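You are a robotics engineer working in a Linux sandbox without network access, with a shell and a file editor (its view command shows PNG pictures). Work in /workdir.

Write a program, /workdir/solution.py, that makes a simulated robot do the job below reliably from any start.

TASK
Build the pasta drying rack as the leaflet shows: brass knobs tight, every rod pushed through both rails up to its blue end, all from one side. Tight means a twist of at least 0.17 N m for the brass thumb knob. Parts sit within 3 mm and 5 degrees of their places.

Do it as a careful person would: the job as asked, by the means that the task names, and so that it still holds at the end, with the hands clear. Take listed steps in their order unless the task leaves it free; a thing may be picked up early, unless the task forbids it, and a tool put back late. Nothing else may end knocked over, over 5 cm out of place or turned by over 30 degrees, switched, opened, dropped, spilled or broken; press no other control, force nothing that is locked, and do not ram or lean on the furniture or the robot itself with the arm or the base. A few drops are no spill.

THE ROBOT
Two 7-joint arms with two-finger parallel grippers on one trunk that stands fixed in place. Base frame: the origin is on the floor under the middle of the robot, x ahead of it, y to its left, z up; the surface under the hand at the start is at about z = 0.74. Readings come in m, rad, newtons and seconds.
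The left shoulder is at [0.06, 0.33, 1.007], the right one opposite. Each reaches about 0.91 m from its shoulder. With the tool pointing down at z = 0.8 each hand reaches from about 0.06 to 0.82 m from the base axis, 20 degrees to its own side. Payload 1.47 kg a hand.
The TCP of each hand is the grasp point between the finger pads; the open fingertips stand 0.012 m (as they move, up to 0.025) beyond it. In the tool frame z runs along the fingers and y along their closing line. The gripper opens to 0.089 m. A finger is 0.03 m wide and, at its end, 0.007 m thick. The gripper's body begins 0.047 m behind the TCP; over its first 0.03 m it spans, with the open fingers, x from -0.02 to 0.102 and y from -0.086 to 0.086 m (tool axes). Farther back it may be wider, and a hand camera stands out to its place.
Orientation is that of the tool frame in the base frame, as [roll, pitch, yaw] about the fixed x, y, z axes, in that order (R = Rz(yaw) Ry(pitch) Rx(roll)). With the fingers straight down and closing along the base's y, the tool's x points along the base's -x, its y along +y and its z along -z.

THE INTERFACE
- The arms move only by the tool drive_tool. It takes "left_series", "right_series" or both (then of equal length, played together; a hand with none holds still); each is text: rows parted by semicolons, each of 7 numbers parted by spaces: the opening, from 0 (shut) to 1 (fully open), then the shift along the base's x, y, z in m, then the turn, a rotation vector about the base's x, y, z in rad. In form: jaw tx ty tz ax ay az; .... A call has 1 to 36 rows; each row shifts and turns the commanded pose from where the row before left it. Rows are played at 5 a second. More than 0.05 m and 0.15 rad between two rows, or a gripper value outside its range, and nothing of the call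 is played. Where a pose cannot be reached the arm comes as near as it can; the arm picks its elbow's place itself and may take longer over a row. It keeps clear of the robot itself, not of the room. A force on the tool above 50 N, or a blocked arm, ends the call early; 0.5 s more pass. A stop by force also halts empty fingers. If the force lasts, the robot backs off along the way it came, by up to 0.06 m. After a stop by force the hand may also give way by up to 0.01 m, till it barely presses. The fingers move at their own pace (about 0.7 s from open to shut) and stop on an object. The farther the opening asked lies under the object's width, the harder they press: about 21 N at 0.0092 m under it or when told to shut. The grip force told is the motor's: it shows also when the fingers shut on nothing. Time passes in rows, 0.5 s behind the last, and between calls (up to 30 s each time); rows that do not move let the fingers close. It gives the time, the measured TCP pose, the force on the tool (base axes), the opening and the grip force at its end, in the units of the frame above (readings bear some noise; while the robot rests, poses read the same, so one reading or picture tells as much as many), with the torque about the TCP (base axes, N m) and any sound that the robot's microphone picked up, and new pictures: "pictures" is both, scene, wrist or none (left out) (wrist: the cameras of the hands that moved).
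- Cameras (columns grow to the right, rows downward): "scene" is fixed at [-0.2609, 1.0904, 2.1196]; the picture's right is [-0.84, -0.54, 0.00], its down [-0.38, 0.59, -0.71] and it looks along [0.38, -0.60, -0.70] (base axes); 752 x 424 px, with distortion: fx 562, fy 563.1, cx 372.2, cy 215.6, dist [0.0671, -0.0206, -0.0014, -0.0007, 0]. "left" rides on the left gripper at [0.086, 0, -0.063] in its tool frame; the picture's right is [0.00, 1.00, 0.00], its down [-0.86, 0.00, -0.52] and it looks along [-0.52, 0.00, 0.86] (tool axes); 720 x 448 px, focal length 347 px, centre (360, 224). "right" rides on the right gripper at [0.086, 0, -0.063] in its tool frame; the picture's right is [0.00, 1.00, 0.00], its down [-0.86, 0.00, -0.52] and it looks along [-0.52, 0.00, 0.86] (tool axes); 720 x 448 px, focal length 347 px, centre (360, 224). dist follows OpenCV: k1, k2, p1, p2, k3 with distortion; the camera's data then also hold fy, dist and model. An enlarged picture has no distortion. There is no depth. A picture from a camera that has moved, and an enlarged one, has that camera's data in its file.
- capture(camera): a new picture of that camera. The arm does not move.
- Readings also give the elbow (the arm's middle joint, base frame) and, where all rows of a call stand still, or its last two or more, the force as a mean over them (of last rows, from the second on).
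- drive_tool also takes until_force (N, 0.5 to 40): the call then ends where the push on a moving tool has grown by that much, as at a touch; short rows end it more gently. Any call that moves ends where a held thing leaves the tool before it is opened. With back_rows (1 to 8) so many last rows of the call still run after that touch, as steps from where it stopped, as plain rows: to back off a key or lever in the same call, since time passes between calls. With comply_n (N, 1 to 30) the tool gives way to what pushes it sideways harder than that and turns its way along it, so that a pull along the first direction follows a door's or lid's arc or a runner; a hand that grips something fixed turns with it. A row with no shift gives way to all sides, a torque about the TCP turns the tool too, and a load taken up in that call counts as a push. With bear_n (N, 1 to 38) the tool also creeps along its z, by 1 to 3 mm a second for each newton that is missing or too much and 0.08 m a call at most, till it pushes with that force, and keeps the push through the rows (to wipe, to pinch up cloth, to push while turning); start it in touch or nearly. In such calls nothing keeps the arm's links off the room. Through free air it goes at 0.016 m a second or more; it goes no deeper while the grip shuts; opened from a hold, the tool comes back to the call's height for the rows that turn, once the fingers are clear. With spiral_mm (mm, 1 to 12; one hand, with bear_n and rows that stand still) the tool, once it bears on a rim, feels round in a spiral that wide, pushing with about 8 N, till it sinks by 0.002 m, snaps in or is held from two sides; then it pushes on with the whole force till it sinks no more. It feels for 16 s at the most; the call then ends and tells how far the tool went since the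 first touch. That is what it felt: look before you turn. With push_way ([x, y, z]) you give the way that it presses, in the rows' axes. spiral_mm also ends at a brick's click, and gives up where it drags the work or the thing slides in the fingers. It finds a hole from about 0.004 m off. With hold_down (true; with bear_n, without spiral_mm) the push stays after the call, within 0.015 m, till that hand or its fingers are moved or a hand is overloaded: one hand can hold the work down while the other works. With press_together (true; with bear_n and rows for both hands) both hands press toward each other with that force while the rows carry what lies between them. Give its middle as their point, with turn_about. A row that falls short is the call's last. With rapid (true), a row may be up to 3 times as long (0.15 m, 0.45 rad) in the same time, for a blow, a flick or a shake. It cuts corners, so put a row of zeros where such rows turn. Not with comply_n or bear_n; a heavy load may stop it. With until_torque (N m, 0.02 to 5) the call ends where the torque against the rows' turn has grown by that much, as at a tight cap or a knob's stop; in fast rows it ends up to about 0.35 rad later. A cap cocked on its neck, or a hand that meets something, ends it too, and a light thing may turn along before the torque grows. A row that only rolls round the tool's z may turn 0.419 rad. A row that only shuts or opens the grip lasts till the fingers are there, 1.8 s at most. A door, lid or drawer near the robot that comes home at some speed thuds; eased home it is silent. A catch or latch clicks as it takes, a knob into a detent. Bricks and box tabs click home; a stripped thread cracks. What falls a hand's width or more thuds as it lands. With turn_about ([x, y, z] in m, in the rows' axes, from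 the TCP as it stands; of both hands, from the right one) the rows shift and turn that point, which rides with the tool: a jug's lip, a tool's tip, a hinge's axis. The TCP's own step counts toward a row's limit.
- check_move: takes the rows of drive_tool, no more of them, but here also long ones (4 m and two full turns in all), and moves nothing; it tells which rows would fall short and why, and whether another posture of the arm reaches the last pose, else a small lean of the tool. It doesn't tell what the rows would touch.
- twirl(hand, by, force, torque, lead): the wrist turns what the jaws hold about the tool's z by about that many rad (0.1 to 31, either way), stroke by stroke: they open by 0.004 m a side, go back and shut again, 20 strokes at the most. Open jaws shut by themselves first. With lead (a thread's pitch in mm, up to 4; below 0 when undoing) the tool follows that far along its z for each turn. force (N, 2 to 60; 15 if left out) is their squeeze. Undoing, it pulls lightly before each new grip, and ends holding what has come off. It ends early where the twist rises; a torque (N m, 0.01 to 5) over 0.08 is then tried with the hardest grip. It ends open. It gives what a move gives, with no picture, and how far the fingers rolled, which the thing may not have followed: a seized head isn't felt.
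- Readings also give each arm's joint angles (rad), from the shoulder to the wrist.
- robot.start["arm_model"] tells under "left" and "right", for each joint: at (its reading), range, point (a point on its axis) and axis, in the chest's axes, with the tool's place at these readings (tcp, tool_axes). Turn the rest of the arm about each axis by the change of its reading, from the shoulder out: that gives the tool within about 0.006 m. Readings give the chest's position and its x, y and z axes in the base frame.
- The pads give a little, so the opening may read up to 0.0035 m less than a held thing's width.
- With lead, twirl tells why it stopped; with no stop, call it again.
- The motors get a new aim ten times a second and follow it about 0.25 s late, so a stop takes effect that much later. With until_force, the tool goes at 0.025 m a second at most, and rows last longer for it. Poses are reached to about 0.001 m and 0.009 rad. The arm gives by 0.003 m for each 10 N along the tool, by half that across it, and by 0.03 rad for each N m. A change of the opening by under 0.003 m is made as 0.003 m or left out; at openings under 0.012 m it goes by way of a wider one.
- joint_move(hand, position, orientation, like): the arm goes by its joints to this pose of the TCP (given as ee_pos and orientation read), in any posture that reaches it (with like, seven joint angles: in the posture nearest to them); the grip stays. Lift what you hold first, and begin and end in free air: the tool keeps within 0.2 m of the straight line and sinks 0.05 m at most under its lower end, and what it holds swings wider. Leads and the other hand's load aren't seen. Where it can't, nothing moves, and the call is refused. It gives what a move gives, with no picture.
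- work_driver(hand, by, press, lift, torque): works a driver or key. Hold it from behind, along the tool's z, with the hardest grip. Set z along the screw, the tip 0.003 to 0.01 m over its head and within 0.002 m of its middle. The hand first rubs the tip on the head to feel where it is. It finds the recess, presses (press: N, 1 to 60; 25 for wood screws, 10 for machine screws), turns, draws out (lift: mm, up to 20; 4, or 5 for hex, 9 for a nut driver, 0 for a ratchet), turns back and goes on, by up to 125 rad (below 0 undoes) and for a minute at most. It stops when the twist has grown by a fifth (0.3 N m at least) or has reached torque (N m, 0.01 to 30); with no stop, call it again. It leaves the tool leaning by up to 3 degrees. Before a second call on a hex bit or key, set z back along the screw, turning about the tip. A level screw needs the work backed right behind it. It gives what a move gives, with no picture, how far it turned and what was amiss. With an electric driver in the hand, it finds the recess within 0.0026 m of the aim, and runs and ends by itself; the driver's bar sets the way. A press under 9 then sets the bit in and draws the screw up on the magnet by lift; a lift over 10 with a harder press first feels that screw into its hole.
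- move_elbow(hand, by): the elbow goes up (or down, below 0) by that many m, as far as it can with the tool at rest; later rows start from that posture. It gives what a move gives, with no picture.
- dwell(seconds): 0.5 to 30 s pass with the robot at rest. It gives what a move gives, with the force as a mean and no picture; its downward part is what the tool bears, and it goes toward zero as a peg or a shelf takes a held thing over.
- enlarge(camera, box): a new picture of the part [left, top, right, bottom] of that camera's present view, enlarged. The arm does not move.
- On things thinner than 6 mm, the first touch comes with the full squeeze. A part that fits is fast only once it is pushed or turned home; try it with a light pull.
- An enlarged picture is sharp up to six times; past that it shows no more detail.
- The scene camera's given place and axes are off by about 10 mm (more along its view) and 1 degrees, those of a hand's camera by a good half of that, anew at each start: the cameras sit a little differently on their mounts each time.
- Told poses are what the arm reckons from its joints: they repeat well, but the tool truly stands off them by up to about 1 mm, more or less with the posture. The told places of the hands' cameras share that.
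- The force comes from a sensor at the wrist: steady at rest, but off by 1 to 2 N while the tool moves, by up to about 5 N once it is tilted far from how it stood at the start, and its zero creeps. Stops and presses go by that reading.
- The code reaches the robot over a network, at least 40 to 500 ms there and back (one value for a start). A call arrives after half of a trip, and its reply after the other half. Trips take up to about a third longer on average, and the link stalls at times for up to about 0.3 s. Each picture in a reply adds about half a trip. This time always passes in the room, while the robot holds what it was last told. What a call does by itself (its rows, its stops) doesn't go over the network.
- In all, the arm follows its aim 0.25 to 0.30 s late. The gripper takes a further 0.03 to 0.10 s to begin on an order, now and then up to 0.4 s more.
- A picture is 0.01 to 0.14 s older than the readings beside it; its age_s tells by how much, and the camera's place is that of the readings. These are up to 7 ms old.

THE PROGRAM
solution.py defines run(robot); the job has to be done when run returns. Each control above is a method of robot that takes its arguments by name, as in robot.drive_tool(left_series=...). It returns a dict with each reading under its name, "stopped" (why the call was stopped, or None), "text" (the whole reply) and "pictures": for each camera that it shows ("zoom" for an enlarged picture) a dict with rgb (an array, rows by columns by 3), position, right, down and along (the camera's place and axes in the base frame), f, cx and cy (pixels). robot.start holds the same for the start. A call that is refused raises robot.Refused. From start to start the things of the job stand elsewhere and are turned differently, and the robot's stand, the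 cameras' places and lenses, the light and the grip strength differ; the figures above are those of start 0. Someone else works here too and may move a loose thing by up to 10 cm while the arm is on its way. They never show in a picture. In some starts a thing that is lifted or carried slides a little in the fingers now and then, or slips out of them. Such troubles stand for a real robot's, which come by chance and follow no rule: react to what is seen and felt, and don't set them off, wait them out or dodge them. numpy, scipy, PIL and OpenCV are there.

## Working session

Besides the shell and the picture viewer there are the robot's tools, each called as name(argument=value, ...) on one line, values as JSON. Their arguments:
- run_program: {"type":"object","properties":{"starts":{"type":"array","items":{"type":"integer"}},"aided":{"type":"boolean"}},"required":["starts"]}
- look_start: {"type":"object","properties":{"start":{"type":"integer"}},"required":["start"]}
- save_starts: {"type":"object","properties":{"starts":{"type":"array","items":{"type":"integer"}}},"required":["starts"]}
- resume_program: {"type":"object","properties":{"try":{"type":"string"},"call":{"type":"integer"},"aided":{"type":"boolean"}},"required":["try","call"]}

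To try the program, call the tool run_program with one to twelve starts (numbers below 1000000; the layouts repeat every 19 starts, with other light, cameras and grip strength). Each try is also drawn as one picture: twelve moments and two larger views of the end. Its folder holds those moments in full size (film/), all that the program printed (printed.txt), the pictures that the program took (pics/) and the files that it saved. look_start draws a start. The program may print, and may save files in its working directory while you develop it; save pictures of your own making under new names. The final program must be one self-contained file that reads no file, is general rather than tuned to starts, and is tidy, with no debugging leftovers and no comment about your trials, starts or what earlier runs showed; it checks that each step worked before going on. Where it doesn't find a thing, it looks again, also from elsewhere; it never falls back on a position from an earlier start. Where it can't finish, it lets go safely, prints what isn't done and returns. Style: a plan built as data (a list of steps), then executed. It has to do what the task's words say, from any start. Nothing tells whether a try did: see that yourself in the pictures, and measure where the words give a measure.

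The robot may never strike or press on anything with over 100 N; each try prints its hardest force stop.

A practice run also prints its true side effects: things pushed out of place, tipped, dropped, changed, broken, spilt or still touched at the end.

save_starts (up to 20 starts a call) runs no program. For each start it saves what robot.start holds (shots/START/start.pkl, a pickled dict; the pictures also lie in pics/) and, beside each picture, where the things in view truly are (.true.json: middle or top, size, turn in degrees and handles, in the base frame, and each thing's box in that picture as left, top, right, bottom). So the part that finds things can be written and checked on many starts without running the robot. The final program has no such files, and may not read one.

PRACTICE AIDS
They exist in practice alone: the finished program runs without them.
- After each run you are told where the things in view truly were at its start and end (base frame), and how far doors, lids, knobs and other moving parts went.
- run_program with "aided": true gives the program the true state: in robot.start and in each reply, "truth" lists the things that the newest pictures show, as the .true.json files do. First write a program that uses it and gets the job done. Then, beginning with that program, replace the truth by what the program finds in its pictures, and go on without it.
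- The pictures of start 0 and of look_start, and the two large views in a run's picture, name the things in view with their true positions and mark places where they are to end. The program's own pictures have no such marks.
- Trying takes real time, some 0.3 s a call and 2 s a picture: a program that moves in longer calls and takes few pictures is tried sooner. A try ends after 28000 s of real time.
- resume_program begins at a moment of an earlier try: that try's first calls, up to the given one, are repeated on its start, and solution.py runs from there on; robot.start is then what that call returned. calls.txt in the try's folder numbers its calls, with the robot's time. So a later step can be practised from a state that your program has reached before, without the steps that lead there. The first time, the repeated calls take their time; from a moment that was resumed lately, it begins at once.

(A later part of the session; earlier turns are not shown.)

run_program(starts=[311,309,303,305,307,312,313,314,315,316,317,318], aided=true)

```text
start 311: the program ran to its end; ended at 1383 s after 498 calls; force stops 0; side effects: none; picture: runs/027_start311/film.png
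truly, at the start (base frame, m): pasta rack base middle [0.534, 0.036, 0.754], turned -95.0 degrees; rack leg middle [0.508, 0.395, 0.836], turned -90.0 degrees; rack leg middle [0.568, 0.395, 0.836], turned -90.0 degrees; rack leg middle [0.628, 0.395, 0.836], turned -90.0 degrees; rack leg middle [0.688, 0.395, 0.836], turned -90.0 degrees; rack rail middle [0.568, 0.195, 0.753], turned -87.0 degrees; rack rail middle [0.576, 0.236, 0.753], turned -91.0 degrees; drying rod middle [0.444, -0.287, 0.759], turned 180.0 degrees; drying rod middle [0.486, -0.287, 0.759], turned 180.0 degrees; drying rod middle [0.526, -0.287, 0.759], turned 0.0 degrees; drying rod middle [0.57, -0.287, 0.759], turned 180.0 degrees; drying rod middle [0.61, -0.287, 0.759], turned 0.0 degrees; drying rod middle [0.654, -0.287, 0.759], turned 180.0 degrees; drying rod middle [0.696, -0.287, 0.759], turned 180.0 degrees; brass thumb knob middle [0.448, 0.388, 0.747], turned 110.0 degrees; brass thumb knob middle [0.565, 0.445, 0.747], turned -101.0 degrees
truly, at the end (base frame, m): pasta rack base middle [0.533, 0.036, 0.754], turned -95.0 degrees; rack leg middle [0.653, -0.061, 0.84], turned -98.0 degrees; rack leg middle [0.669, 0.108, 0.84], turned -98.0 degrees; rack leg middle [0.398, -0.037, 0.84], turned -98.0 degrees; rack leg middle [0.414, 0.133, 0.84], turned -96.0 degrees; rack rail middle [0.525, -0.05, 0.906], turned -95.0 degrees; rack rail middle [0.541, 0.12, 0.906], turned -96.0 degrees; drying rod middle [0.444, -0.287, 0.759], turned 180.0 degrees; drying rod middle [0.486, -0.287, 0.759], turned 180.0 degrees; drying rod middle [0.526, -0.287, 0.759], turned 0.0 degrees; drying rod middle [0.57, -0.287, 0.759], turned 180.0 degrees; drying rod middle [0.61, -0.287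, 0.759], turned 0.0 degrees; drying rod middle [0.654, -0.287, 0.759], turned 180.0 degrees; drying rod middle [0.696, -0.287, 0.759], turned 180.0 degrees; brass thumb knob middle [0.669, 0.108, 0.926], turned 85.0 degrees; brass thumb knob middle [0.398, -0.037, 0.926], turned 139.0 degrees

start 309: the program ran to its end; ended at 1389 s after 622 calls; force stops 0; side effects: none; picture: runs/027_start309/film.png
truly, at the start (base frame, m): pasta rack base middle [0.508, -0.057, 0.754], turned -93.0 degrees; rack leg middle [0.408, 0.345, 0.836], turned -90.0 degrees; rack leg middle [0.468, 0.345, 0.836], turned -90.0 degrees; rack leg middle [0.528, 0.345, 0.836], turned -90.0 degrees; rack leg middle [0.588, 0.345, 0.836], turned -90.0 degrees; rack rail middle [0.483, 0.116, 0.753], turned -93.0 degrees; rack rail middle [0.507, 0.17, 0.753], turned -86.0 degrees; drying rod middle [0.344, -0.337, 0.759], turned 180.0 degrees; drying rod middle [0.386, -0.337, 0.759], turned 180.0 degrees; drying rod middle [0.426, -0.337, 0.759], turned 0.0 degrees; drying rod middle [0.47, -0.337, 0.759], turned 180.0 degrees; drying rod middle [0.51, -0.337, 0.759], turned 0.0 degrees; drying rod middle [0.554, -0.337, 0.759], turned 180.0 degrees; drying rod middle [0.596, -0.337, 0.759], turned 180.0 degrees; brass thumb knob middle [0.453, 0.418, 0.747], turned 9.0 degrees; brass thumb knob middle [0.288, 0.379, 0.747], turned 109.0 degrees
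truly, at the end (base frame, m): pasta rack base middle [0.508, -0.057, 0.754], turned -93.0 degrees; rack leg middle [0.641, 0.021, 0.84], turned -94.0 degrees; rack leg middle [0.376, -0.134, 0.84], turned 174.0 degrees; rack leg middle [0.632, -0.149, 0.84], turned -96.0 degrees; rack leg middle [0.385, 0.035, 0.84], turned -96.0 degrees; rack rail middle [0.514, 0.027, 0.906], turned -93.0 degrees; rack rail middle [0.505, -0.142, 0.906], turned -93.0 degrees; drying rod middle [0.605, -0.059, 0.905], turned 177.0 degrees; drying rod middle [0.573, -0.057, 0.905], turned 177.0 degrees; drying rod middle [0.541, -0.055, 0.906], turned -3.0 degrees; drying rod middle [0.509, -0.053, 0.906], turned 177.0 degrees; drying rod middle [0.477, -0.052, 0.906], turned -3.0 degrees; drying rod middle [0.445, -0.05, 0.906], turned 177.0 degrees; drying rod middle [0.413, -0.048, 0.906], turned -4.0 degrees; brass thumb knob middle [0.632, -0.148, 0.926], turned -62.0 degrees; brass thumb knob middle [0.385, 0.035, 0.926], turned -33.0 degrees

start 303: the program ran to its end; ended at 1258 s after 471 calls; force stops 0; side effects: none; picture: runs/027_start303/film.png
truly, at the start (base frame, m): pasta rack base middle [0.486, -0.044, 0.754], turned -82.0 degrees; rack leg middle [0.458, 0.345, 0.836], turned -90.0 degrees; rack leg middle [0.518, 0.345, 0.836], turned -90.0 degrees; rack leg middle [0.578, 0.345, 0.836], turned -90.0 degrees; rack leg middle [0.638, 0.345, 0.836], turned -90.0 degrees; rack rail middle [0.487, 0.135, 0.753], turned -87.0 degrees; rack rail middle [0.478, 0.195, 0.753], turned -87.0 degrees; drying rod middle [0.394, -0.337, 0.759], turned 180.0 degrees; drying rod middle [0.436, -0.337, 0.759], turned 180.0 degrees; drying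 rod middle [0.476, -0.337, 0.759], turned 0.0 degrees; drying rod middle [0.52, -0.337, 0.759], turned 180.0 degrees; drying rod middle [0.56, -0.337, 0.759], turned 0.0 degrees; drying rod middle [0.604, -0.337, 0.759], turned 180.0 degrees; drying rod middle [0.646, -0.337, 0.759], turned 180.0 degrees; brass thumb knob middle [0.558, 0.455, 0.747], turned 58.0 degrees; brass thumb knob middle [0.67, 0.138, 0.747], turned -17.0 degrees
truly, at the end (base frame, m): pasta rack base middle [0.486, -0.044, 0.754], turned -82.0 degrees; rack leg middle [0.624, -0.111, 0.84], turned -174.0 degrees; rack leg middle [0.601, 0.058, 0.84], turned -85.0 degrees; rack leg middle [0.371, -0.145, 0.84], turned -174.0 degrees; rack leg middle [0.347, 0.023, 0.84], turned -175.0 degrees; rack rail middle [0.475, 0.04, 0.906], turned -82.0 degrees; rack rail middle [0.497, -0.129, 0.906], turned -82.0 degrees; drying rod middle [0.581, -0.029, 0.905], turned -172.0 degrees; drying rod middle [0.549, -0.033, 0.905], turned -172.0 degrees; drying rod middle [0.517, -0.037, 0.905], turned 7.0 degrees; drying rod middle [0.485, -0.041, 0.905], turned -172.0 degrees; drying rod middle [0.454, -0.046, 0.905], turned 8.0 degrees; drying rod middle [0.422, -0.05, 0.905], turned -172.0 degrees; drying rod middle [0.39, -0.054, 0.905], turned 7.0 degrees; brass thumb knob middle [0.601, 0.058, 0.926], turned 27.0 degrees; brass thumb knob middle [0.371, -0.146, 0.926], turned -27.0 degrees

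start 305: the program ran to its end; ended at 1172 s after 459 calls; force stops 0; side effects: none; picture: runs/027_start305/film.png
truly, at the start (base frame, m): pasta rack base middle [0.437, -0.077, 0.754], turned -84.0 degrees; rack leg middle [0.408, 0.345, 0.836], turned -90.0 degrees; rack leg middle [0.468, 0.345, 0.836], turned -90.0 degrees; rack leg middle [0.528, 0.345, 0.836], turned -90.0 degrees; rack leg middle [0.588, 0.345, 0.836], turned -90.0 degrees; rack rail middle [0.446, 0.11, 0.753], turned -92.0 degrees; rack rail middle [0.422, 0.171, 0.753], turned -81.0 degrees; drying rod middle [0.344, -0.337, 0.759], turned 180.0 degrees; drying rod middle [0.386, -0.337, 0.759], turned 180.0 degrees; drying rod middle [0.426, -0.337, 0.759], turned 0.0 degrees; drying rod middle [0.47, -0.337, 0.759], turned 180.0 degrees; drying rod middle [0.51, -0.337, 0.759], turned 0.0 degrees; drying rod middle [0.554, -0.337, 0.759], turned 180.0 degrees; drying rod middle [0.596, -0.337, 0.759], turned 180.0 degrees; brass thumb knob middle [0.595, 0.442, 0.747], turned 177.0 degrees; brass thumb knob middle [0.378, 0.265, 0.747], turned 23.0 degrees
truly, at the end (base frame, m): pasta rack base middle [0.437, -0.077, 0.754], turned -84.0 degrees; rack leg middle [0.555, 0.021, 0.84], turned -86.0 degrees; rack leg middle [0.573, -0.147, 0.84], turned -175.0 degrees; rack leg middle [0.319, -0.176, 0.84], turned -176.0 degrees; rack leg middle [0.3, -0.007, 0.84], turned -176.0 degrees; rack rail middle [0.428, 0.007, 0.906], turned -84.0 degrees; rack rail middle [0.447, -0.162, 0.906], turned -84.0 degrees; drying rod middle [0.532, -0.064, 0.905], turned -174.0 degrees; drying rod middle [0.501, -0.067, 0.905], turned -174.0 degrees; drying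 rod middle [0.469, -0.071, 0.905], turned 6.0 degrees; drying rod middle [0.437, -0.074, 0.905], turned -174.0 degrees; drying rod middle [0.405, -0.078, 0.905], turned 6.0 degrees; drying rod middle [0.373, -0.081, 0.905], turned -174.0 degrees; drying rod middle [0.341, -0.084, 0.905], turned 6.0 degrees; brass thumb knob middle [0.319, -0.176, 0.926], turned 137.0 degrees; brass thumb knob middle [0.555, 0.021, 0.926], turned 24.0 degrees

start 307: the program ran to its end; ended at 1530 s after 648 calls; force stops 0; side effects: none; picture: runs/027_start307/film.png
truly, at the start (base frame, m): pasta rack base middle [0.569, 0.012, 0.754], turned -92.0 degrees; rack leg middle [0.508, 0.445, 0.836], turned -90.0 degrees; rack leg middle [0.568, 0.445, 0.836], turned -90.0 degrees; rack leg middle [0.628, 0.445, 0.836], turned -90.0 degrees; rack leg middle [0.688, 0.445, 0.836], turned -90.0 degrees; rack rail middle [0.386, 0.021, 0.753], turned 179.0 degrees; rack rail middle [0.533, 0.318, 0.753], turned -89.0 degrees; drying rod middle [0.444, -0.237, 0.759], turned 180.0 degrees; drying rod middle [0.486, -0.237, 0.759], turned 180.0 degrees; drying rod middle [0.526, -0.237, 0.759], turned 0.0 degrees; drying rod middle [0.57, -0.237, 0.759], turned 180.0 degrees; drying rod middle [0.61, -0.237, 0.759], turned 0.0 degrees; drying rod middle [0.654, -0.237, 0.759], turned 180.0 degrees; drying rod middle [0.696, -0.237, 0.759], turned 180.0 degrees; brass thumb knob middle [0.711, 0.346, 0.747], turned 137.0 degrees; brass thumb knob middle [0.531, 0.367, 0.747], turned 70.0 degrees
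truly, at the end (base frame, m): pasta rack base middle [0.563, 0.013, 0.754], turned -91.0 degrees; rack leg middle [0.689, -0.074, 0.84], turned -93.0 degrees; rack leg middle [0.437, 0.101, 0.84], turned 176.0 degrees; rack leg middle [0.693, 0.095, 0.84], turned -93.0 degrees; rack leg middle [0.434, -0.069, 0.84], turned 176.0 degrees; rack rail middle [0.566, 0.098, 0.906], turned -91.0 degrees; rack rail middle [0.562, -0.072, 0.906], turned -91.0 degrees; drying rod middle [0.66, 0.015, 0.905], turned 179.0 degrees; drying rod middle [0.628, 0.015, 0.905], turned 179.0 degrees; drying rod middle [0.596, 0.016, 0.905], turned -1.0 degrees; drying rod middle [0.564, 0.017, 0.905], turned 179.0 degrees; drying rod middle [0.532, 0.017, 0.905], turned -1.0 degrees; drying rod middle [0.5, 0.018, 0.905], turned -1.0 degrees; drying rod middle [0.468, 0.019, 0.905], turned -2.0 degrees; brass thumb knob middle [0.434, -0.068, 0.926], turned 110.0 degrees; brass thumb knob middle [0.693, 0.095, 0.926], turned 35.0 degrees

start 312: the program ran to its end; ended at 1741 s after 739 calls; force stops 0; side effects: none; picture: runs/027_start312/film.png
truly, at the start (base frame, m): pasta rack base middle [0.627, -0.106, 0.754], turned -97.0 degrees; rack leg middle [0.558, 0.295, 0.836], turned -90.0 degrees; rack leg middle [0.618, 0.295, 0.836], turned -90.0 degrees; rack leg middle [0.678, 0.295, 0.836], turned -90.0 degrees; rack leg middle [0.738, 0.295, 0.836], turned -90.0 degrees; rack rail middle [0.562, 0.066, 0.753], turned -95.0 degrees; rack rail middle [0.572, 0.172, 0.753], turned -72.0 degrees; drying rod middle [0.494, -0.387, 0.759], turned 180.0 degrees; drying rod middle [0.536, -0.387, 0.759], turned 180.0 degrees; drying rod middle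 [0.576, -0.387, 0.759], turned 0.0 degrees; drying rod middle [0.62, -0.387, 0.759], turned 180.0 degrees; drying rod middle [0.66, -0.387, 0.759], turned 0.0 degrees; drying rod middle [0.704, -0.387, 0.759], turned 180.0 degrees; drying rod middle [0.746, -0.387, 0.759], turned 180.0 degrees; brass thumb knob middle [0.851, 0.277, 0.747], turned -64.0 degrees; brass thumb knob middle [0.448, 0.319, 0.747], turned -94.0 degrees
truly, at the end (base frame, m): pasta rack base middle [0.524, -0.106, 0.754], turned -97.0 degrees; rack leg middle [0.64, -0.205, 0.84], turned -99.0 degrees; rack leg middle [0.662, -0.037, 0.84], turned -98.0 degrees; rack leg middle [0.387, -0.173, 0.84], turned 171.0 degrees; rack leg middle [0.408, -0.005, 0.84], turned -100.0 degrees; rack rail middle [0.514, -0.189, 0.906], turned -97.0 degrees; rack rail middle [0.535, -0.022, 0.906], turned -97.0 degrees; drying rod middle [0.62, -0.113, 0.906], turned 173.0 degrees; drying rod middle [0.588, -0.109, 0.906], turned 173.0 degrees; drying rod middle [0.557, -0.105, 0.906], turned -7.0 degrees; drying rod middle [0.525, -0.101, 0.906], turned 173.0 degrees; drying rod middle [0.493, -0.097, 0.906], turned -7.0 degrees; drying rod middle [0.461, -0.093, 0.906], turned -8.0 degrees; drying rod middle [0.43, -0.089, 0.905], turned 173.0 degrees; brass thumb knob middle [0.408, -0.005, 0.926], turned -106.0 degrees; brass thumb knob middle [0.662, -0.037, 0.926], turned -134.0 degrees

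start 313: the program ran to its end; ended at 1178 s after 461 calls; force stops 0; side effects: none; picture: runs/027_start313/film.png
truly, at the start (base frame, m): pasta rack base middle [0.531, -0.054, 0.754], turned -75.0 degrees; rack leg middle [0.458, 0.345, 0.836], turned -90.0 degrees; rack leg middle [0.518, 0.345, 0.836], turned -90.0 degrees; rack leg middle [0.578, 0.345, 0.836], turned -90.0 degrees; rack leg middle [0.638, 0.345, 0.836], turned -90.0 degrees; rack rail middle [0.592, 0.138, 0.753], turned -97.0 degrees; rack rail middle [0.56, 0.213, 0.753], turned -81.0 degrees; drying rod middle [0.394, -0.337, 0.759], turned 180.0 degrees; drying rod middle [0.436, -0.337, 0.759], turned 180.0 degrees; drying rod middle [0.476, -0.337, 0.759], turned 0.0 degrees; drying rod middle [0.52, -0.337, 0.759], turned 180.0 degrees; drying rod middle [0.56, -0.337, 0.759], turned 0.0 degrees; drying rod middle [0.604, -0.337, 0.759], turned 180.0 degrees; drying rod middle [0.646, -0.337, 0.759], turned 180.0 degrees; brass thumb knob middle [0.347, 0.427, 0.747], turned 60.0 degrees; brass thumb knob middle [0.487, 0.286, 0.747], turned -10.0 degrees
truly, at the end (base frame, m): pasta rack base middle [0.531, -0.054, 0.754], turned -75.0 degrees; rack leg middle [0.677, -0.102, 0.84], turned -167.0 degrees; rack leg middle [0.43, -0.17, 0.84], turned -167.0 degrees; rack leg middle [0.385, -0.006, 0.84], turned -167.0 degrees; rack rail middle [0.509, 0.028, 0.906], turned -75.0 degrees; rack rail middle [0.553, -0.136, 0.906], turned -75.0 degrees; drying rod middle [0.623, -0.026, 0.905], turned -165.0 degrees; drying rod middle [0.592, -0.034, 0.905], turned -165.0 degrees; drying rod middle [0.561, -0.043, 0.905], turned 15.0 degrees; drying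 rod middle [0.53, -0.051, 0.905], turned -165.0 degrees; drying rod middle [0.499, -0.059, 0.905], turned 15.0 degrees; drying rod middle [0.468, -0.068, 0.905], turned 15.0 degrees; drying rod middle [0.437, -0.076, 0.905], turned 15.0 degrees; brass thumb knob middle [0.677, -0.102, 0.926], turned -44.0 degrees; brass thumb knob middle [0.385, -0.006, 0.926], turned 171.0 degrees; brass thumb knob middle [0.43, -0.17, 0.926], turned 124.0 degrees

start 314: the program ran to its end; ended at 1103 s after 477 calls; force stops 0; side effects: none; picture: runs/027_start314/film.png
truly, at the start (base frame, m): pasta rack base middle [0.574, -0.033, 0.754], turned -96.0 degrees; rack leg middle [0.508, 0.345, 0.836], turned -90.0 degrees; rack leg middle [0.568, 0.345, 0.836], turned -90.0 degrees; rack leg middle [0.628, 0.345, 0.836], turned -90.0 degrees; rack leg middle [0.688, 0.345, 0.836], turned -90.0 degrees; rack rail middle [0.589, 0.141, 0.753], turned -82.0 degrees; rack rail middle [0.627, 0.226, 0.753], turned -82.0 degrees; drying rod middle [0.444, -0.337, 0.759], turned 180.0 degrees; drying rod middle [0.486, -0.337, 0.759], turned 180.0 degrees; drying rod middle [0.526, -0.337, 0.759], turned 0.0 degrees; drying rod middle [0.57, -0.337, 0.759], turned 180.0 degrees; drying rod middle [0.61, -0.337, 0.759], turned 0.0 degrees; drying rod middle [0.654, -0.337, 0.759], turned 180.0 degrees; drying rod middle [0.696, -0.337, 0.759], turned 180.0 degrees; brass thumb knob middle [0.424, 0.274, 0.747], turned 82.0 degrees; brass thumb knob middle [0.463, 0.418, 0.747], turned 147.0 degrees
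truly, at the end (base frame, m): pasta rack base middle [0.523, -0.033, 0.754], turned -96.0 degrees; rack leg middle [0.641, -0.13, 0.84], turned -97.0 degrees; rack leg middle [0.659, 0.039, 0.84], turned -98.0 degrees; rack leg middle [0.387, -0.105, 0.84], turned 173.0 degrees; rack leg middle [0.404, 0.065, 0.84], turned -98.0 degrees; rack rail middle [0.515, -0.118, 0.906], turned -96.0 degrees; rack rail middle [0.532, 0.051, 0.906], turned -96.0 degrees; drying rod middle [0.619, -0.04, 0.905], turned 174.0 degrees; drying rod middle [0.587, -0.037, 0.905], turned 174.0 degrees; drying rod middle [0.555, -0.034, 0.905], turned -6.0 degrees; drying rod middle [0.523, -0.031, 0.905], turned 174.0 degrees; drying rod middle [0.492, -0.028, 0.905], turned -6.0 degrees; drying rod middle [0.46, -0.024, 0.905], turned 174.0 degrees; drying rod middle [0.428, -0.021, 0.905], turned 174.0 degrees; brass thumb knob middle [0.659, 0.039, 0.926], turned 60.0 degrees; brass thumb knob middle [0.641, -0.13, 0.926], turned 78.0 degrees

start 315: the program ran to its end; ended at 1544 s after 648 calls; force stops 0; side effects: none; picture: runs/027_start315/film.png
truly, at the start (base frame, m): pasta rack base middle [0.604, -0.03, 0.754], turned -97.0 degrees; rack leg middle [0.558, 0.395, 0.836], turned -90.0 degrees; rack leg middle [0.618, 0.395, 0.836], turned -90.0 degrees; rack leg middle [0.678, 0.395, 0.836], turned -90.0 degrees; rack leg middle [0.738, 0.395, 0.836], turned -90.0 degrees; rack rail middle [0.563, 0.146, 0.753], turned -91.0 degrees; rack rail middle [0.599, 0.228, 0.753], turned -77.0 degrees; drying rod middle [0.494, -0.287, 0.759], turned 180.0 degrees; drying rod middle [0.536, -0.287, 0.759], turned 180.0 degrees; drying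 rod middle [0.576, -0.287, 0.759], turned 0.0 degrees; drying rod middle [0.62, -0.287, 0.759], turned 180.0 degrees; drying rod middle [0.66, -0.287, 0.759], turned 0.0 degrees; drying rod middle [0.704, -0.287, 0.759], turned 180.0 degrees; drying rod middle [0.746, -0.287, 0.759], turned 180.0 degrees; brass thumb knob middle [0.59, 0.343, 0.747], turned 80.0 degrees; brass thumb knob middle [0.781, 0.33, 0.747], turned 103.0 degrees
truly, at the end (base frame, m): pasta rack base middle [0.521, -0.029, 0.754], turned -98.0 degrees; rack leg middle [0.637, -0.13, 0.84], turned -100.0 degrees; rack leg middle [0.66, 0.038, 0.84], turned -98.0 degrees; rack leg middle [0.383, -0.096, 0.84], turned 170.0 degrees; rack leg middle [0.405, 0.072, 0.84], turned -100.0 degrees; rack rail middle [0.511, -0.113, 0.906], turned -97.0 degrees; rack rail middle [0.532, 0.055, 0.906], turned -97.0 degrees; drying rod middle [0.618, -0.038, 0.905], turned 173.0 degrees; drying rod middle [0.586, -0.034, 0.905], turned 173.0 degrees; drying rod middle [0.554, -0.029, 0.906], turned -8.0 degrees; drying rod middle [0.522, -0.025, 0.906], turned 173.0 degrees; drying rod middle [0.49, -0.021, 0.906], turned -8.0 degrees; drying rod middle [0.459, -0.017, 0.906], turned 173.0 degrees; drying rod middle [0.427, -0.013, 0.906], turned 173.0 degrees; brass thumb knob middle [0.383, -0.096, 0.926], turned -41.0 degrees; brass thumb knob middle [0.66, 0.038, 0.926], turned 62.0 degrees

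start 316: the program ran to its end; ended at 1474 s after 624 calls; force stops 0; side effects: none; picture: runs/027_start316/film.png
truly, at the start (base frame, m): pasta rack base middle [0.568, 0.008, 0.754], turned -103.0 degrees; rack leg middle [0.508, 0.395, 0.836], turned -90.0 degrees; rack leg middle [0.568, 0.395, 0.836], turned -90.0 degrees; rack leg middle [0.628, 0.395, 0.836], turned -90.0 degrees; rack leg middle [0.688, 0.395, 0.836], turned -90.0 degrees; rack rail middle [0.599, 0.206, 0.753], turned -91.0 degrees; rack rail middle [0.521, 0.286, 0.753], turned -92.0 degrees; drying rod middle [0.444, -0.287, 0.759], turned 180.0 degrees; drying rod middle [0.486, -0.287, 0.759], turned 180.0 degrees; drying rod middle [0.526, -0.287, 0.759], turned 0.0 degrees; drying rod middle [0.57, -0.287, 0.759], turned 180.0 degrees; drying rod middle [0.61, -0.287, 0.759], turned 0.0 degrees; drying rod middle [0.654, -0.287, 0.759], turned 180.0 degrees; drying rod middle [0.696, -0.287, 0.759], turned 180.0 degrees; brass thumb knob middle [0.7, 0.296, 0.747], turned -167.0 degrees; brass thumb knob middle [0.586, 0.347, 0.747], turned -169.0 degrees
truly, at the end (base frame, m): pasta rack base middle [0.527, 0.013, 0.754], turned -101.0 degrees; rack leg middle [0.635, -0.095, 0.84], turned -103.0 degrees; rack leg middle [0.669, 0.071, 0.84], turned -104.0 degrees; rack leg middle [0.384, -0.044, 0.84], turned -104.0 degrees; rack leg middle [0.418, 0.122, 0.84], turned -104.0 degrees; rack rail middle [0.544, 0.096, 0.906], turned -101.0 degrees; rack rail middle [0.51, -0.071, 0.906], turned -102.0 degrees; drying rod middle [0.622, -0.003, 0.905], turned 168.0 degrees; drying rod middle [0.59, 0.003, 0.905], turned 168.0 degrees; drying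 rod middle [0.559, 0.009, 0.905], turned -12.0 degrees; drying rod middle [0.528, 0.016, 0.905], turned 168.0 degrees; drying rod middle [0.497, 0.022, 0.905], turned -12.0 degrees; drying rod middle [0.465, 0.029, 0.905], turned 168.0 degrees; drying rod middle [0.434, 0.035, 0.905], turned -12.0 degrees; brass thumb knob middle [0.669, 0.071, 0.926], turned 145.0 degrees; brass thumb knob middle [0.419, 0.122, 0.926], turned 85.0 degrees

start 317: the program ran to its end; ended at 1324 s after 505 calls; force stops 0; side effects: none; picture: runs/027_start317/film.png
truly, at the start (base frame, m): pasta rack base middle [0.611, 0.009, 0.754], turned -95.0 degrees; rack leg middle [0.508, 0.395, 0.836], turned -90.0 degrees; rack leg middle [0.568, 0.395, 0.836], turned -90.0 degrees; rack leg middle [0.628, 0.395, 0.836], turned -90.0 degrees; rack leg middle [0.688, 0.395, 0.836], turned -90.0 degrees; rack rail middle [0.745, 0.18, 0.753], turned -92.0 degrees; rack rail middle [0.651, 0.269, 0.753], turned 70.0 degrees; drying rod middle [0.444, -0.287, 0.759], turned 180.0 degrees; drying rod middle [0.486, -0.287, 0.759], turned 180.0 degrees; drying rod middle [0.526, -0.287, 0.759], turned 0.0 degrees; drying rod middle [0.57, -0.287, 0.759], turned 180.0 degrees; drying rod middle [0.61, -0.287, 0.759], turned 0.0 degrees; drying rod middle [0.654, -0.287, 0.759], turned 180.0 degrees; drying rod middle [0.696, -0.287, 0.759], turned 180.0 degrees; brass thumb knob middle [0.451, 0.25, 0.747], turned 101.0 degrees; brass thumb knob middle [0.462, 0.192, 0.747], turned 149.0 degrees
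truly, at the end (base frame, m): pasta rack base middle [0.546, 0.01, 0.754], turned -94.0 degrees; rack leg middle [0.667, -0.085, 0.84], turned -95.0 degrees; rack leg middle [0.68, 0.085, 0.84], turned -97.0 degrees; rack leg middle [0.412, -0.065, 0.84], turned -97.0 degrees; rack leg middle [0.425, 0.104, 0.84], turned -97.0 degrees; rack rail middle [0.553, 0.094, 0.906], turned -94.0 degrees; rack rail middle [0.539, -0.075, 0.906], turned 86.0 degrees; drying rod middle [0.642, 0.006, 0.905], turned 175.0 degrees; drying rod middle [0.61, 0.008, 0.905], turned 175.0 degrees; drying rod middle [0.578, 0.011, 0.905], turned -5.0 degrees; drying rod middle [0.546, 0.013, 0.905], turned 175.0 degrees; drying rod middle [0.514, 0.016, 0.905], turned -5.0 degrees; drying rod middle [0.483, 0.018, 0.905], turned -5.0 degrees; drying rod middle [0.451, 0.021, 0.905], turned -5.0 degrees; brass thumb knob middle [0.68, 0.085, 0.926], turned 73.0 degrees; brass thumb knob middle [0.412, -0.065, 0.926], turned 129.0 degrees

start 318: the program ran to its end; ended at 884 s after 391 calls; force stops 0; side effects: none; picture: runs/027_start318/film.png
truly, at the start (base frame, m): pasta rack base middle [0.631, 0.036, 0.754], turned -89.0 degrees; rack leg middle [0.558, 0.445, 0.836], turned -90.0 degrees; rack leg middle [0.618, 0.445, 0.836], turned -90.0 degrees; rack leg middle [0.678, 0.445, 0.836], turned -90.0 degrees; rack leg middle [0.738, 0.445, 0.836], turned -90.0 degrees; rack rail middle [0.559, 0.246, 0.753], turned -93.0 degrees; rack rail middle [0.652, 0.311, 0.753], turned -91.0 degrees; drying rod middle [0.494, -0.237, 0.759], turned 180.0 degrees; drying rod middle [0.536, -0.237, 0.759], turned 180.0 degrees; drying rod middle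 [0.576, -0.237, 0.759], turned 0.0 degrees; drying rod middle [0.62, -0.237, 0.759], turned 180.0 degrees; drying rod middle [0.66, -0.237, 0.759], turned 0.0 degrees; drying rod middle [0.704, -0.237, 0.759], turned 180.0 degrees; drying rod middle [0.746, -0.237, 0.759], turned 180.0 degrees; brass thumb knob middle [0.603, 0.376, 0.747], turned -45.0 degrees; brass thumb knob middle [0.668, 0.358, 0.747], turned -73.0 degrees
truly, at the end (base frame, m): pasta rack base middle [0.537, 0.034, 0.754], turned -88.0 degrees; rack leg middle [0.668, -0.046, 0.84], turned -87.0 degrees; rack leg middle [0.662, 0.124, 0.84], turned -88.0 degrees; rack leg middle [0.412, -0.055, 0.84], turned -178.0 degrees; rack leg middle [0.406, 0.115, 0.84], turned -88.0 degrees; rack rail middle [0.541, -0.051, 0.906], turned -88.0 degrees; rack rail middle [0.625, 0.247, 0.749], turned -111.0 degrees; drying rod middle [0.494, -0.237, 0.759], turned 180.0 degrees; drying rod middle [0.536, -0.237, 0.759], turned 180.0 degrees; drying rod middle [0.576, -0.237, 0.759], turned 0.0 degrees; drying rod middle [0.62, -0.237, 0.759], turned 180.0 degrees; drying rod middle [0.66, -0.237, 0.759], turned 0.0 degrees; drying rod middle [0.704, -0.237, 0.759], turned 180.0 degrees; drying rod middle [0.746, -0.237, 0.759], turned 180.0 degrees; brass thumb knob middle [0.603, 0.376, 0.747], turned -45.0 degrees; brass thumb knob middle [0.668, 0.358, 0.747], turned -73.0 degrees
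```

```bash
cd /workdir; for s in 311 309 303 305 307 312 313 314 315 316 317 318; do echo "## $s"; grep -h "PRINT\|END\|Error" runs/027_start$s/out.txt | cut -c1-150; done
```

```text
## 311
PRINT Trouble in mount: the knob is not where it was
PRINT Trouble in mount: no knob lies within reach
PRINT Trouble in mount: no knob lies within reach
PRINT Trouble in mount: no knob lies within reach
PRINT Trouble in mount: no knob lies within reach
PRINT Trouble in mount: no knob lies within reach
PRINT Trouble in mount: no knob lies within reach
PRINT Trouble in mount: no knob lies within reach
    if Dev.troubles > MAX_TROUBLES: raise SystemError('too many troubles')
SystemError: too many troubles
END t 1382.5 calls 498
## 309
PRINT Trouble in straighten: the rack is not where it was
PRINT Trouble in straighten: the rack is not where it was
PRINT Trouble in straighten: the rack is not where it was
PRINT Trouble in straighten: the rack is not where it was
PRINT Trouble in straighten: the rack is not where it was
PRINT Trouble in straighten: the rack is not where it was
PRINT Trouble in straighten: the rack is not where it was
PRINT Trouble in straighten: the rack is not where it was
    if Dev.troubles > MAX_TROUBLES: raise SystemError('too many troubles')
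SystemError: too many troubles
END t 1389.4 calls 622
## 303
PRINT The rack is built.
END t 1258.1 calls 471
## 305
PRINT The rack is built.
END t 1172.1 calls 459
## 307
PRINT Trouble in mount: the part slipped out of the fingers
PRINT Trouble in mount: no leg is to be found
PRINT The rack is built.
END t 1529.8 calls 648
## 312
PRINT Trouble in mount: the left hand can't reach its aim
PRINT Trouble in mount: the left hand can't reach its aim
PRINT Trouble in straighten: the rack is not where it was
PRINT Trouble in straighten: the rack is not where it was
PRINT Trouble in straighten: the rack is not where it was
PRINT Trouble in straighten: the rack is not where it was
PRINT Trouble in straighten: the rack is not where it was
PRINT Trouble in straighten: the rack is not where it was
    if Dev.troubles > MAX_TROUBLES: raise SystemError('too many troubles')
SystemError: too many troubles
END t 1740.6 calls 739
## 313
PRINT The rack is built.
END t 1178.3 calls 461
## 314
PRINT The rack is built.
END t 1103.0 calls 477
## 315
PRINT Trouble in straighten: the rack is not where it was
PRINT Trouble in straighten: the rack is not where it was
PRINT Trouble in straighten: the rack is not where it was
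PRINT Trouble in straighten: the rack is not where it was
PRINT Trouble in straighten: the rack is not where it was
PRINT Trouble in straighten: the rack is not where it was
PRINT Trouble in straighten: the rack is not where it was
PRINT Trouble in straighten: the rack is not where it was
    if Dev.troubles > MAX_TROUBLES: raise SystemError('too many troubles')
SystemError: too many troubles
END t 1544.2 calls 648
## 316
PRINT Trouble in straighten: the rack is not where it was
PRINT Trouble in straighten: the rack is not where it was
PRINT Trouble in straighten: the rack is not where it was
PRINT Trouble in straighten: the rack is not where it was
PRINT Trouble in straighten: the rack is not where it was
PRINT Trouble in straighten: the rack is not where it was
PRINT Trouble in straighten: the rack is not where it was
PRINT Trouble in straighten: the rack is not where it was
    if Dev.troubles > MAX_TROUBLES: raise SystemError('too many troubles')
SystemError: too many troubles
END t 1473.6 calls 624
## 317
PRINT Trouble in mount: the knob is not where it was
PRINT The rack is built.
END t 1323.6 calls 505
## 318
PRINT Trouble in mount: the rail is not where it was
PRINT Trouble in mount: the part slipped out of the fingers
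PRINT Trouble in mount: no rail lies within reach
PRINT Trouble in mount: no rail lies within reach
PRINT Trouble in mount: no rail lies within reach
PRINT Trouble in mount: no rail lies within reach
PRINT Trouble in mount: no rail lies within reach
PRINT Trouble in mount: no rail lies within reach
    if Dev.troubles > MAX_TROUBLES: raise SystemError('too many troubles')
SystemError: too many troubles
END t 884.1 calls 391
```

```bash
cd /workdir; for s in 309 312 315 316 303 305 307 313 314 317; do echo "## $s"; sed -n '/=== straighten/,$p' runs/027_start$s/out.txt | grep -v "TRUTH\|find \|DUMP\|surveyed\|find_rack" | head -7 | cut -c1-150; done; echo; sed -n '/knob is not where/,$p' runs/027_start311/out.txt | head -30 | cut -c1-600
```

```text
## 309
=== straighten  t 1074.4 call 456
   c458 track_rack base 0.00 LOW [0. 0. 0. 0. 0. 0.] true [ 0.1 -0.4  0. ] tilt 0
   c458 straighten knob 0.83 [0.5 1.4 1.7 0.  0.  0. ] true -
PRINT Trouble in straighten: the rack is not where it was
   c462 track_rack base 0.98 [-0.1 -0.   0.  -0.  -0.   0. ] true [-0.1 -1.1 -0.1] tilt 0
   c462 track_rack base 0.98 [-0.1  0.   0.  -0.  -0.   0. ] true [-0.1 -1.1 -0.1] tilt 0
   c483 track_rack base 0.00 LOW [0. 0. 0. 0. 0. 0.] true [-0.1 -1.   0. ] tilt 0
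## 312
=== straighten  t 1504.7 call 622
   c624 track_rack base 0.00 LOW [0. 0. 0. 0. 0. 0.] true [-0.1  0.4  0. ] tilt 0
   c624 straighten knob 0.75 [ 0.   2.4  1.   0.  -0.   0. ] true -
PRINT Trouble in straighten: the rack is not where it was
   c628 track_rack base 0.97 [-0.1  0.   0.   0.   0.   0. ] true [ 0.5 -0.7 -0.2] tilt 0
   c628 track_rack base 0.98 [-0.1  0.   0.   0.   0.   0. ] true [ 0.5 -0.7 -0.1] tilt 0
   c647 track_rack base 0.00 LOW [0. 0. 0. 0. 0. 0.] true [ 0.5 -0.7  0. ] tilt 0
## 315
=== straighten  t 1240.8 call 487
   c489 track_rack base 0.00 LOW [0. 0. 0. 0. 0. 0.] true [0.1 1.6 0. ] tilt 0
   c489 straighten knob 0.80 [ 1.7  1.4  1.1  0.   0.  -0. ] true [-1.5  0.6 -1.1] tilt 0
PRINT Trouble in straighten: the rack is not where it was
   c493 track_rack base 0.96 [-0.4  0.1  0.  -0.1 -0.1 -0.2] true [ 0.4  0.5 -0. ] tilt 0
   c493 track_rack base 0.97 [-0.4  0.1  0.  -0.1 -0.1 -0.2] true [ 0.5  0.5 -0. ] tilt 0
   c512 track_rack base 0.00 LOW [0. 0. 0. 0. 0. 0.] true [0.4 0.5 0. ] tilt 0
## 316
=== straighten  t 1152.5 call 462
   c464 track_rack base 0.00 LOW [0. 0. 0. 0. 0. 0.] true [ 0.9 -0.4  0. ] tilt 0
   c464 straighten knob 0.83 [0.  0.6 1.5 0.  0.  0. ] true -
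PRINT Trouble in straighten: the rack is not where it was
   c468 track_rack base 0.98 [ 0.   0.   0.  -0.  -0.   0.1] true [ 0.4 -0.6 -0.3] tilt 0
   c468 track_rack base 0.98 [ 0.  -0.   0.  -0.  -0.   0.1] true [ 0.4 -0.6 -0.3] tilt 0
   c486 track_rack base 0.00 LOW [0. 0. 0. 0. 0. 0.] true [ 0.4 -0.6  0. ] tilt 0
## 303
=== straighten  t 1241.2 call 462
   c464 track_rack base 0.96 [-0.1  0.8  0.1  0.   0.  -0. ] true [-0.2 -0.1 -0.1] tilt 0
   c464 straighten knob 0.83 [-0.5  3.2  1.4 -0.   0.  -0. ] true [-0.2  0.1 -1.4] tilt 1
   c470 track_rack base 0.98 [ 0.  -0.  -0.  -0.  -0.  -0.1] true [-0.3 -0.1  0. ] tilt 0
   c470 straighten knob 0.85 [ 0.8 -0.3  1.5  0.   0.  -0. ] true [-0.4 -0.6 -1.5] tilt 0
=== finish  t 1255.6 call 470
PRINT The rack is built.
## 305
=== straighten  t 1154.9 call 450
   c452 track_rack base 0.97 [ 0.   0.1 -0.3 -0.   0.  -0.1] true [0.2 0.3 0.3] tilt 0
   c452 straighten knob 0.94 [0.8 3.  1.4 0.  0.  0. ] true [-1.   0.2 -1.4] tilt 1
   c458 track_rack base 0.98 [ 0.   0.1 -0.2 -0.  -0.   0. ] true [0.2 0.3 0.2] tilt 0
   c458 straighten knob 0.94 [ 1.1  0.5  1.3 -0.   0.  -0. ] true [-1.3 -0.3 -1.3] tilt 0
=== finish  t 1169.1 call 458
PRINT The rack is built.
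## 307
=== straighten  t 1521.9 call 645
   c647 track_rack base 0.98 [ 0.   0.4 -0.1 -0.   0.  -0. ] true [-1.  -0.4  0.1] tilt 0
   c647 straighten knob 0.83 [0.  0.9 0.9 0.  0.  0. ] true [-0.2 -0.2 -0.9] tilt 0
=== finish  t 1526.6 call 647
PRINT The rack is built.
END t 1529.8 calls 648
## 313
=== straighten  t 1170.7 call 458
   c460 track_rack base 0.97 [-0.1  0.5  0.6  0.   0.1  0. ] true [ 0.1 -1.7 -0.6] tilt 0
   c460 straighten knob 0.84 [-0.4 -0.3  1.1 -0.   0.  -0. ] true -
=== finish  t 1175.5 call 460
PRINT The rack is built.
END t 1178.3 calls 461
## 314
=== straighten  t 1088.2 call 468
   c470 track_rack base 0.98 [-0.1 -0.8 -0.1 -0.  -0.  -0.1] true [0.3 0.6 0.1] tilt 0
   c470 straighten knob 0.76 [1.9 4.4 1.7 0.  0.  0. ] true -
   c476 track_rack base 0.97 [ 0.  -0.   0.1  0.  -0.  -0.1] true [ 0.3  0.6 -0.1] tilt 0
   c476 straighten knob 0.77 [ 1.7  0.8  1.4  0.   0.  -0. ] true -
=== finish  t 1100.7 call 476
PRINT The rack is built.
## 317
=== straighten  t 1315.8 call 502
   c504 track_rack base 0.95 [ 0.1  0.5  1.4  0.1  0.  -0. ] true [-0.9 -0.1 -1.4] tilt 0
   c504 straighten knob 0.89 [ 0.5 -0.3  2.8  0.   0.   0. ] true [-1.2  0.2 -2.8] tilt 0
=== finish  t 1320.5 call 504
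PRINT The rack is built.
END t 1323.6 calls 505

PRINT Trouble in mount: the knob is not where it was
   TRUTH [('base', [0.533, 0.036, 0.754], -95.0, 0), (' leg', [0.653, -0.061, 0.84], -98.0, 0), (' leg', [0.669, 0.108, 0.84], -98.0, 0), (' leg', [0.398, -0.037, 0.84], -98.0, 0), (' leg', [0.414, 0.133, 0.84], -96.0, 0), ('rail', [0.525, -0.05, 0.906], -95.0, 0), ('rail', [0.541, 0.12, 0.906], -96.0, 0), (' rod', [0.444, -0.287, 0.759], 180.0, 90), (' rod', [0.486, -0.287, 0.759], 180.0, 90), (' rod', [0.526, -0.287, 0.759], 0.0, 90), (' rod', [0.57, -0.287, 0.759], 180.0, 90), (' rod', [0.61, -0.287, 0.759], 0.0, 90), (' rod', [0.654, -0.287, 0.759], 180.0, 90), (' rod', [0.696, -0.287, 0.7
   c249 find_rack base 0.71 [-2.3 -2.5  0.1 -0.1 -0.1 -0.2] true [-0.6  1.  -0.1] tilt 0
   c249 track_rack base 0.99 [ 0.1 -0.1  0.   0.1  0.   0.1] true [-0.7  1.1 -0.1] tilt 0
   c249 find_rack base 0.71 [ 0.6 -3.   0.1 -0.1 -0.1 -0.8] true [-0.6  1.  -0.1] tilt 0
   c249 track_rack base 0.99 [ 0.1 -0.1  0.   0.1  0.   0.1] true [-0.7  1.1 -0.1] tilt 0
   find rod 7 of 7 4s [[0.443, -0.283, 0.758], [0.61, -0.284, 0.758], [0.486, -0.282, 0.759], [0.57, -0.283, 0.758], [0.696, -0.284, 0.759], [0.654, -0.285, 0.758], [0.526, -0.285, 0.759]]
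   find leg 0 of 0 0s []
   find rail 0 of 0 0s []
   find knob 1 of 1 0s [[0.815, 0.362, 0.749]]
   c264 track_rack base 0.99 [ 0.1 -0.   0.1  0.1 -0.   0. ] true [-0.7  1.1 -0.1] tilt 0
   c264 sight_seat leg 0.83 [-0.2  0.5  0.   0.   0.1 -0.1] true 
   c264 measure knob 0.32 LOW [ -0.2  -0.7 -12.4  -0.    0.    0. ] true -
   c264 measure knob 0.32 LOW [ -0.2  -0.7 -12.4  -0.    0.    0. ] true -
   c267 track_rack base 0.97 [-0.3 -0.5 -0.3  0.2 -0.1  0.1] true [-0.5  1.6  0.3] tilt 0
   c267 sight_seat leg 0.92 [ 0.1  0.8 -0.  -0.1  0.  -0.2] true 
   c267 measure knob 0.38 LOW [-0.6  0.3  0.2 -0.   0.   0. ] true -
   c267 measure knob 0.38 LOW [-0.6  0.3  0.2 -0.   0.   0. ] true -
   c269 track_rack base 0.96 [-0.1  0.4  0.2 -0.  -0.1 -0. ] true [-0.4  1.2 -0.2] tilt 0
   c269 sight_seat leg 0.92 [-0.2  0.1  0.   0.  -0.  -0.1] true 
   c269 measure knob 0.40 LOW [-0.5  0.9 -0.4  0.1 -0.   0. ] true -
   c269 measure knob 0.40 LOW [-0.5  0.9 -0.4  0.1 -0.   0. ] true -
   find knob 1 of 1 0s [[0.815, 0.362, 0.749]]
   examine knob 53 [0.815 0.362 0.749] c 279 0.92 [0.815 0.361 0.743] axes [ 0.02 -0.01  1.  ] true -
   surveyed t 729.8 missing [0, 0, 0, 0] strays [('knob', array([0.815, 0.361, 0.743]))]
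   DUMP 1 survey
   DUMP 2 noplan
PRINT Trouble in mount: no knob lies within reach
   TRUTH [('base', [0.533, 0.036, 0.754], -95.0, 0), (' leg', [0.653, -0.061, 0.84], -98.0, 0), (' leg', [0.669, 0.108, 0.84], -98.0, 0), (' leg', [0.398, -0.037, 0.84], -98.0, 0), (' leg', [0.414, 0.133, 0.84], -96.0, 0), ('rail', [0.525, -0.05, 0.906], -95.0, 0), ('rail', [0.541, 0.12, 0.906], -96.0, 0), (' rod', [0.444, -0.287, 0.759], 180.0, 90), (' rod', [0.486, -0.287, 0.759], 180.0, 90), (' rod', [0.526, -0.287, 0.759], 0.0, 90), (' rod', [0.57, -0.287, 0.759], 180.0, 90), (' rod', [0.61, -0.287, 0.759], 0.0, 90), (' rod', [0.654, -0.287, 0.759], 180.0, 90), (' rod', [0.696, -0.287, 0.7
   c285 find_rack base 0.70 [ 0.   0.2  0.  -0.1 -0.1 -0.2] true [-0.4  1.1 -0. ] tilt 0
```

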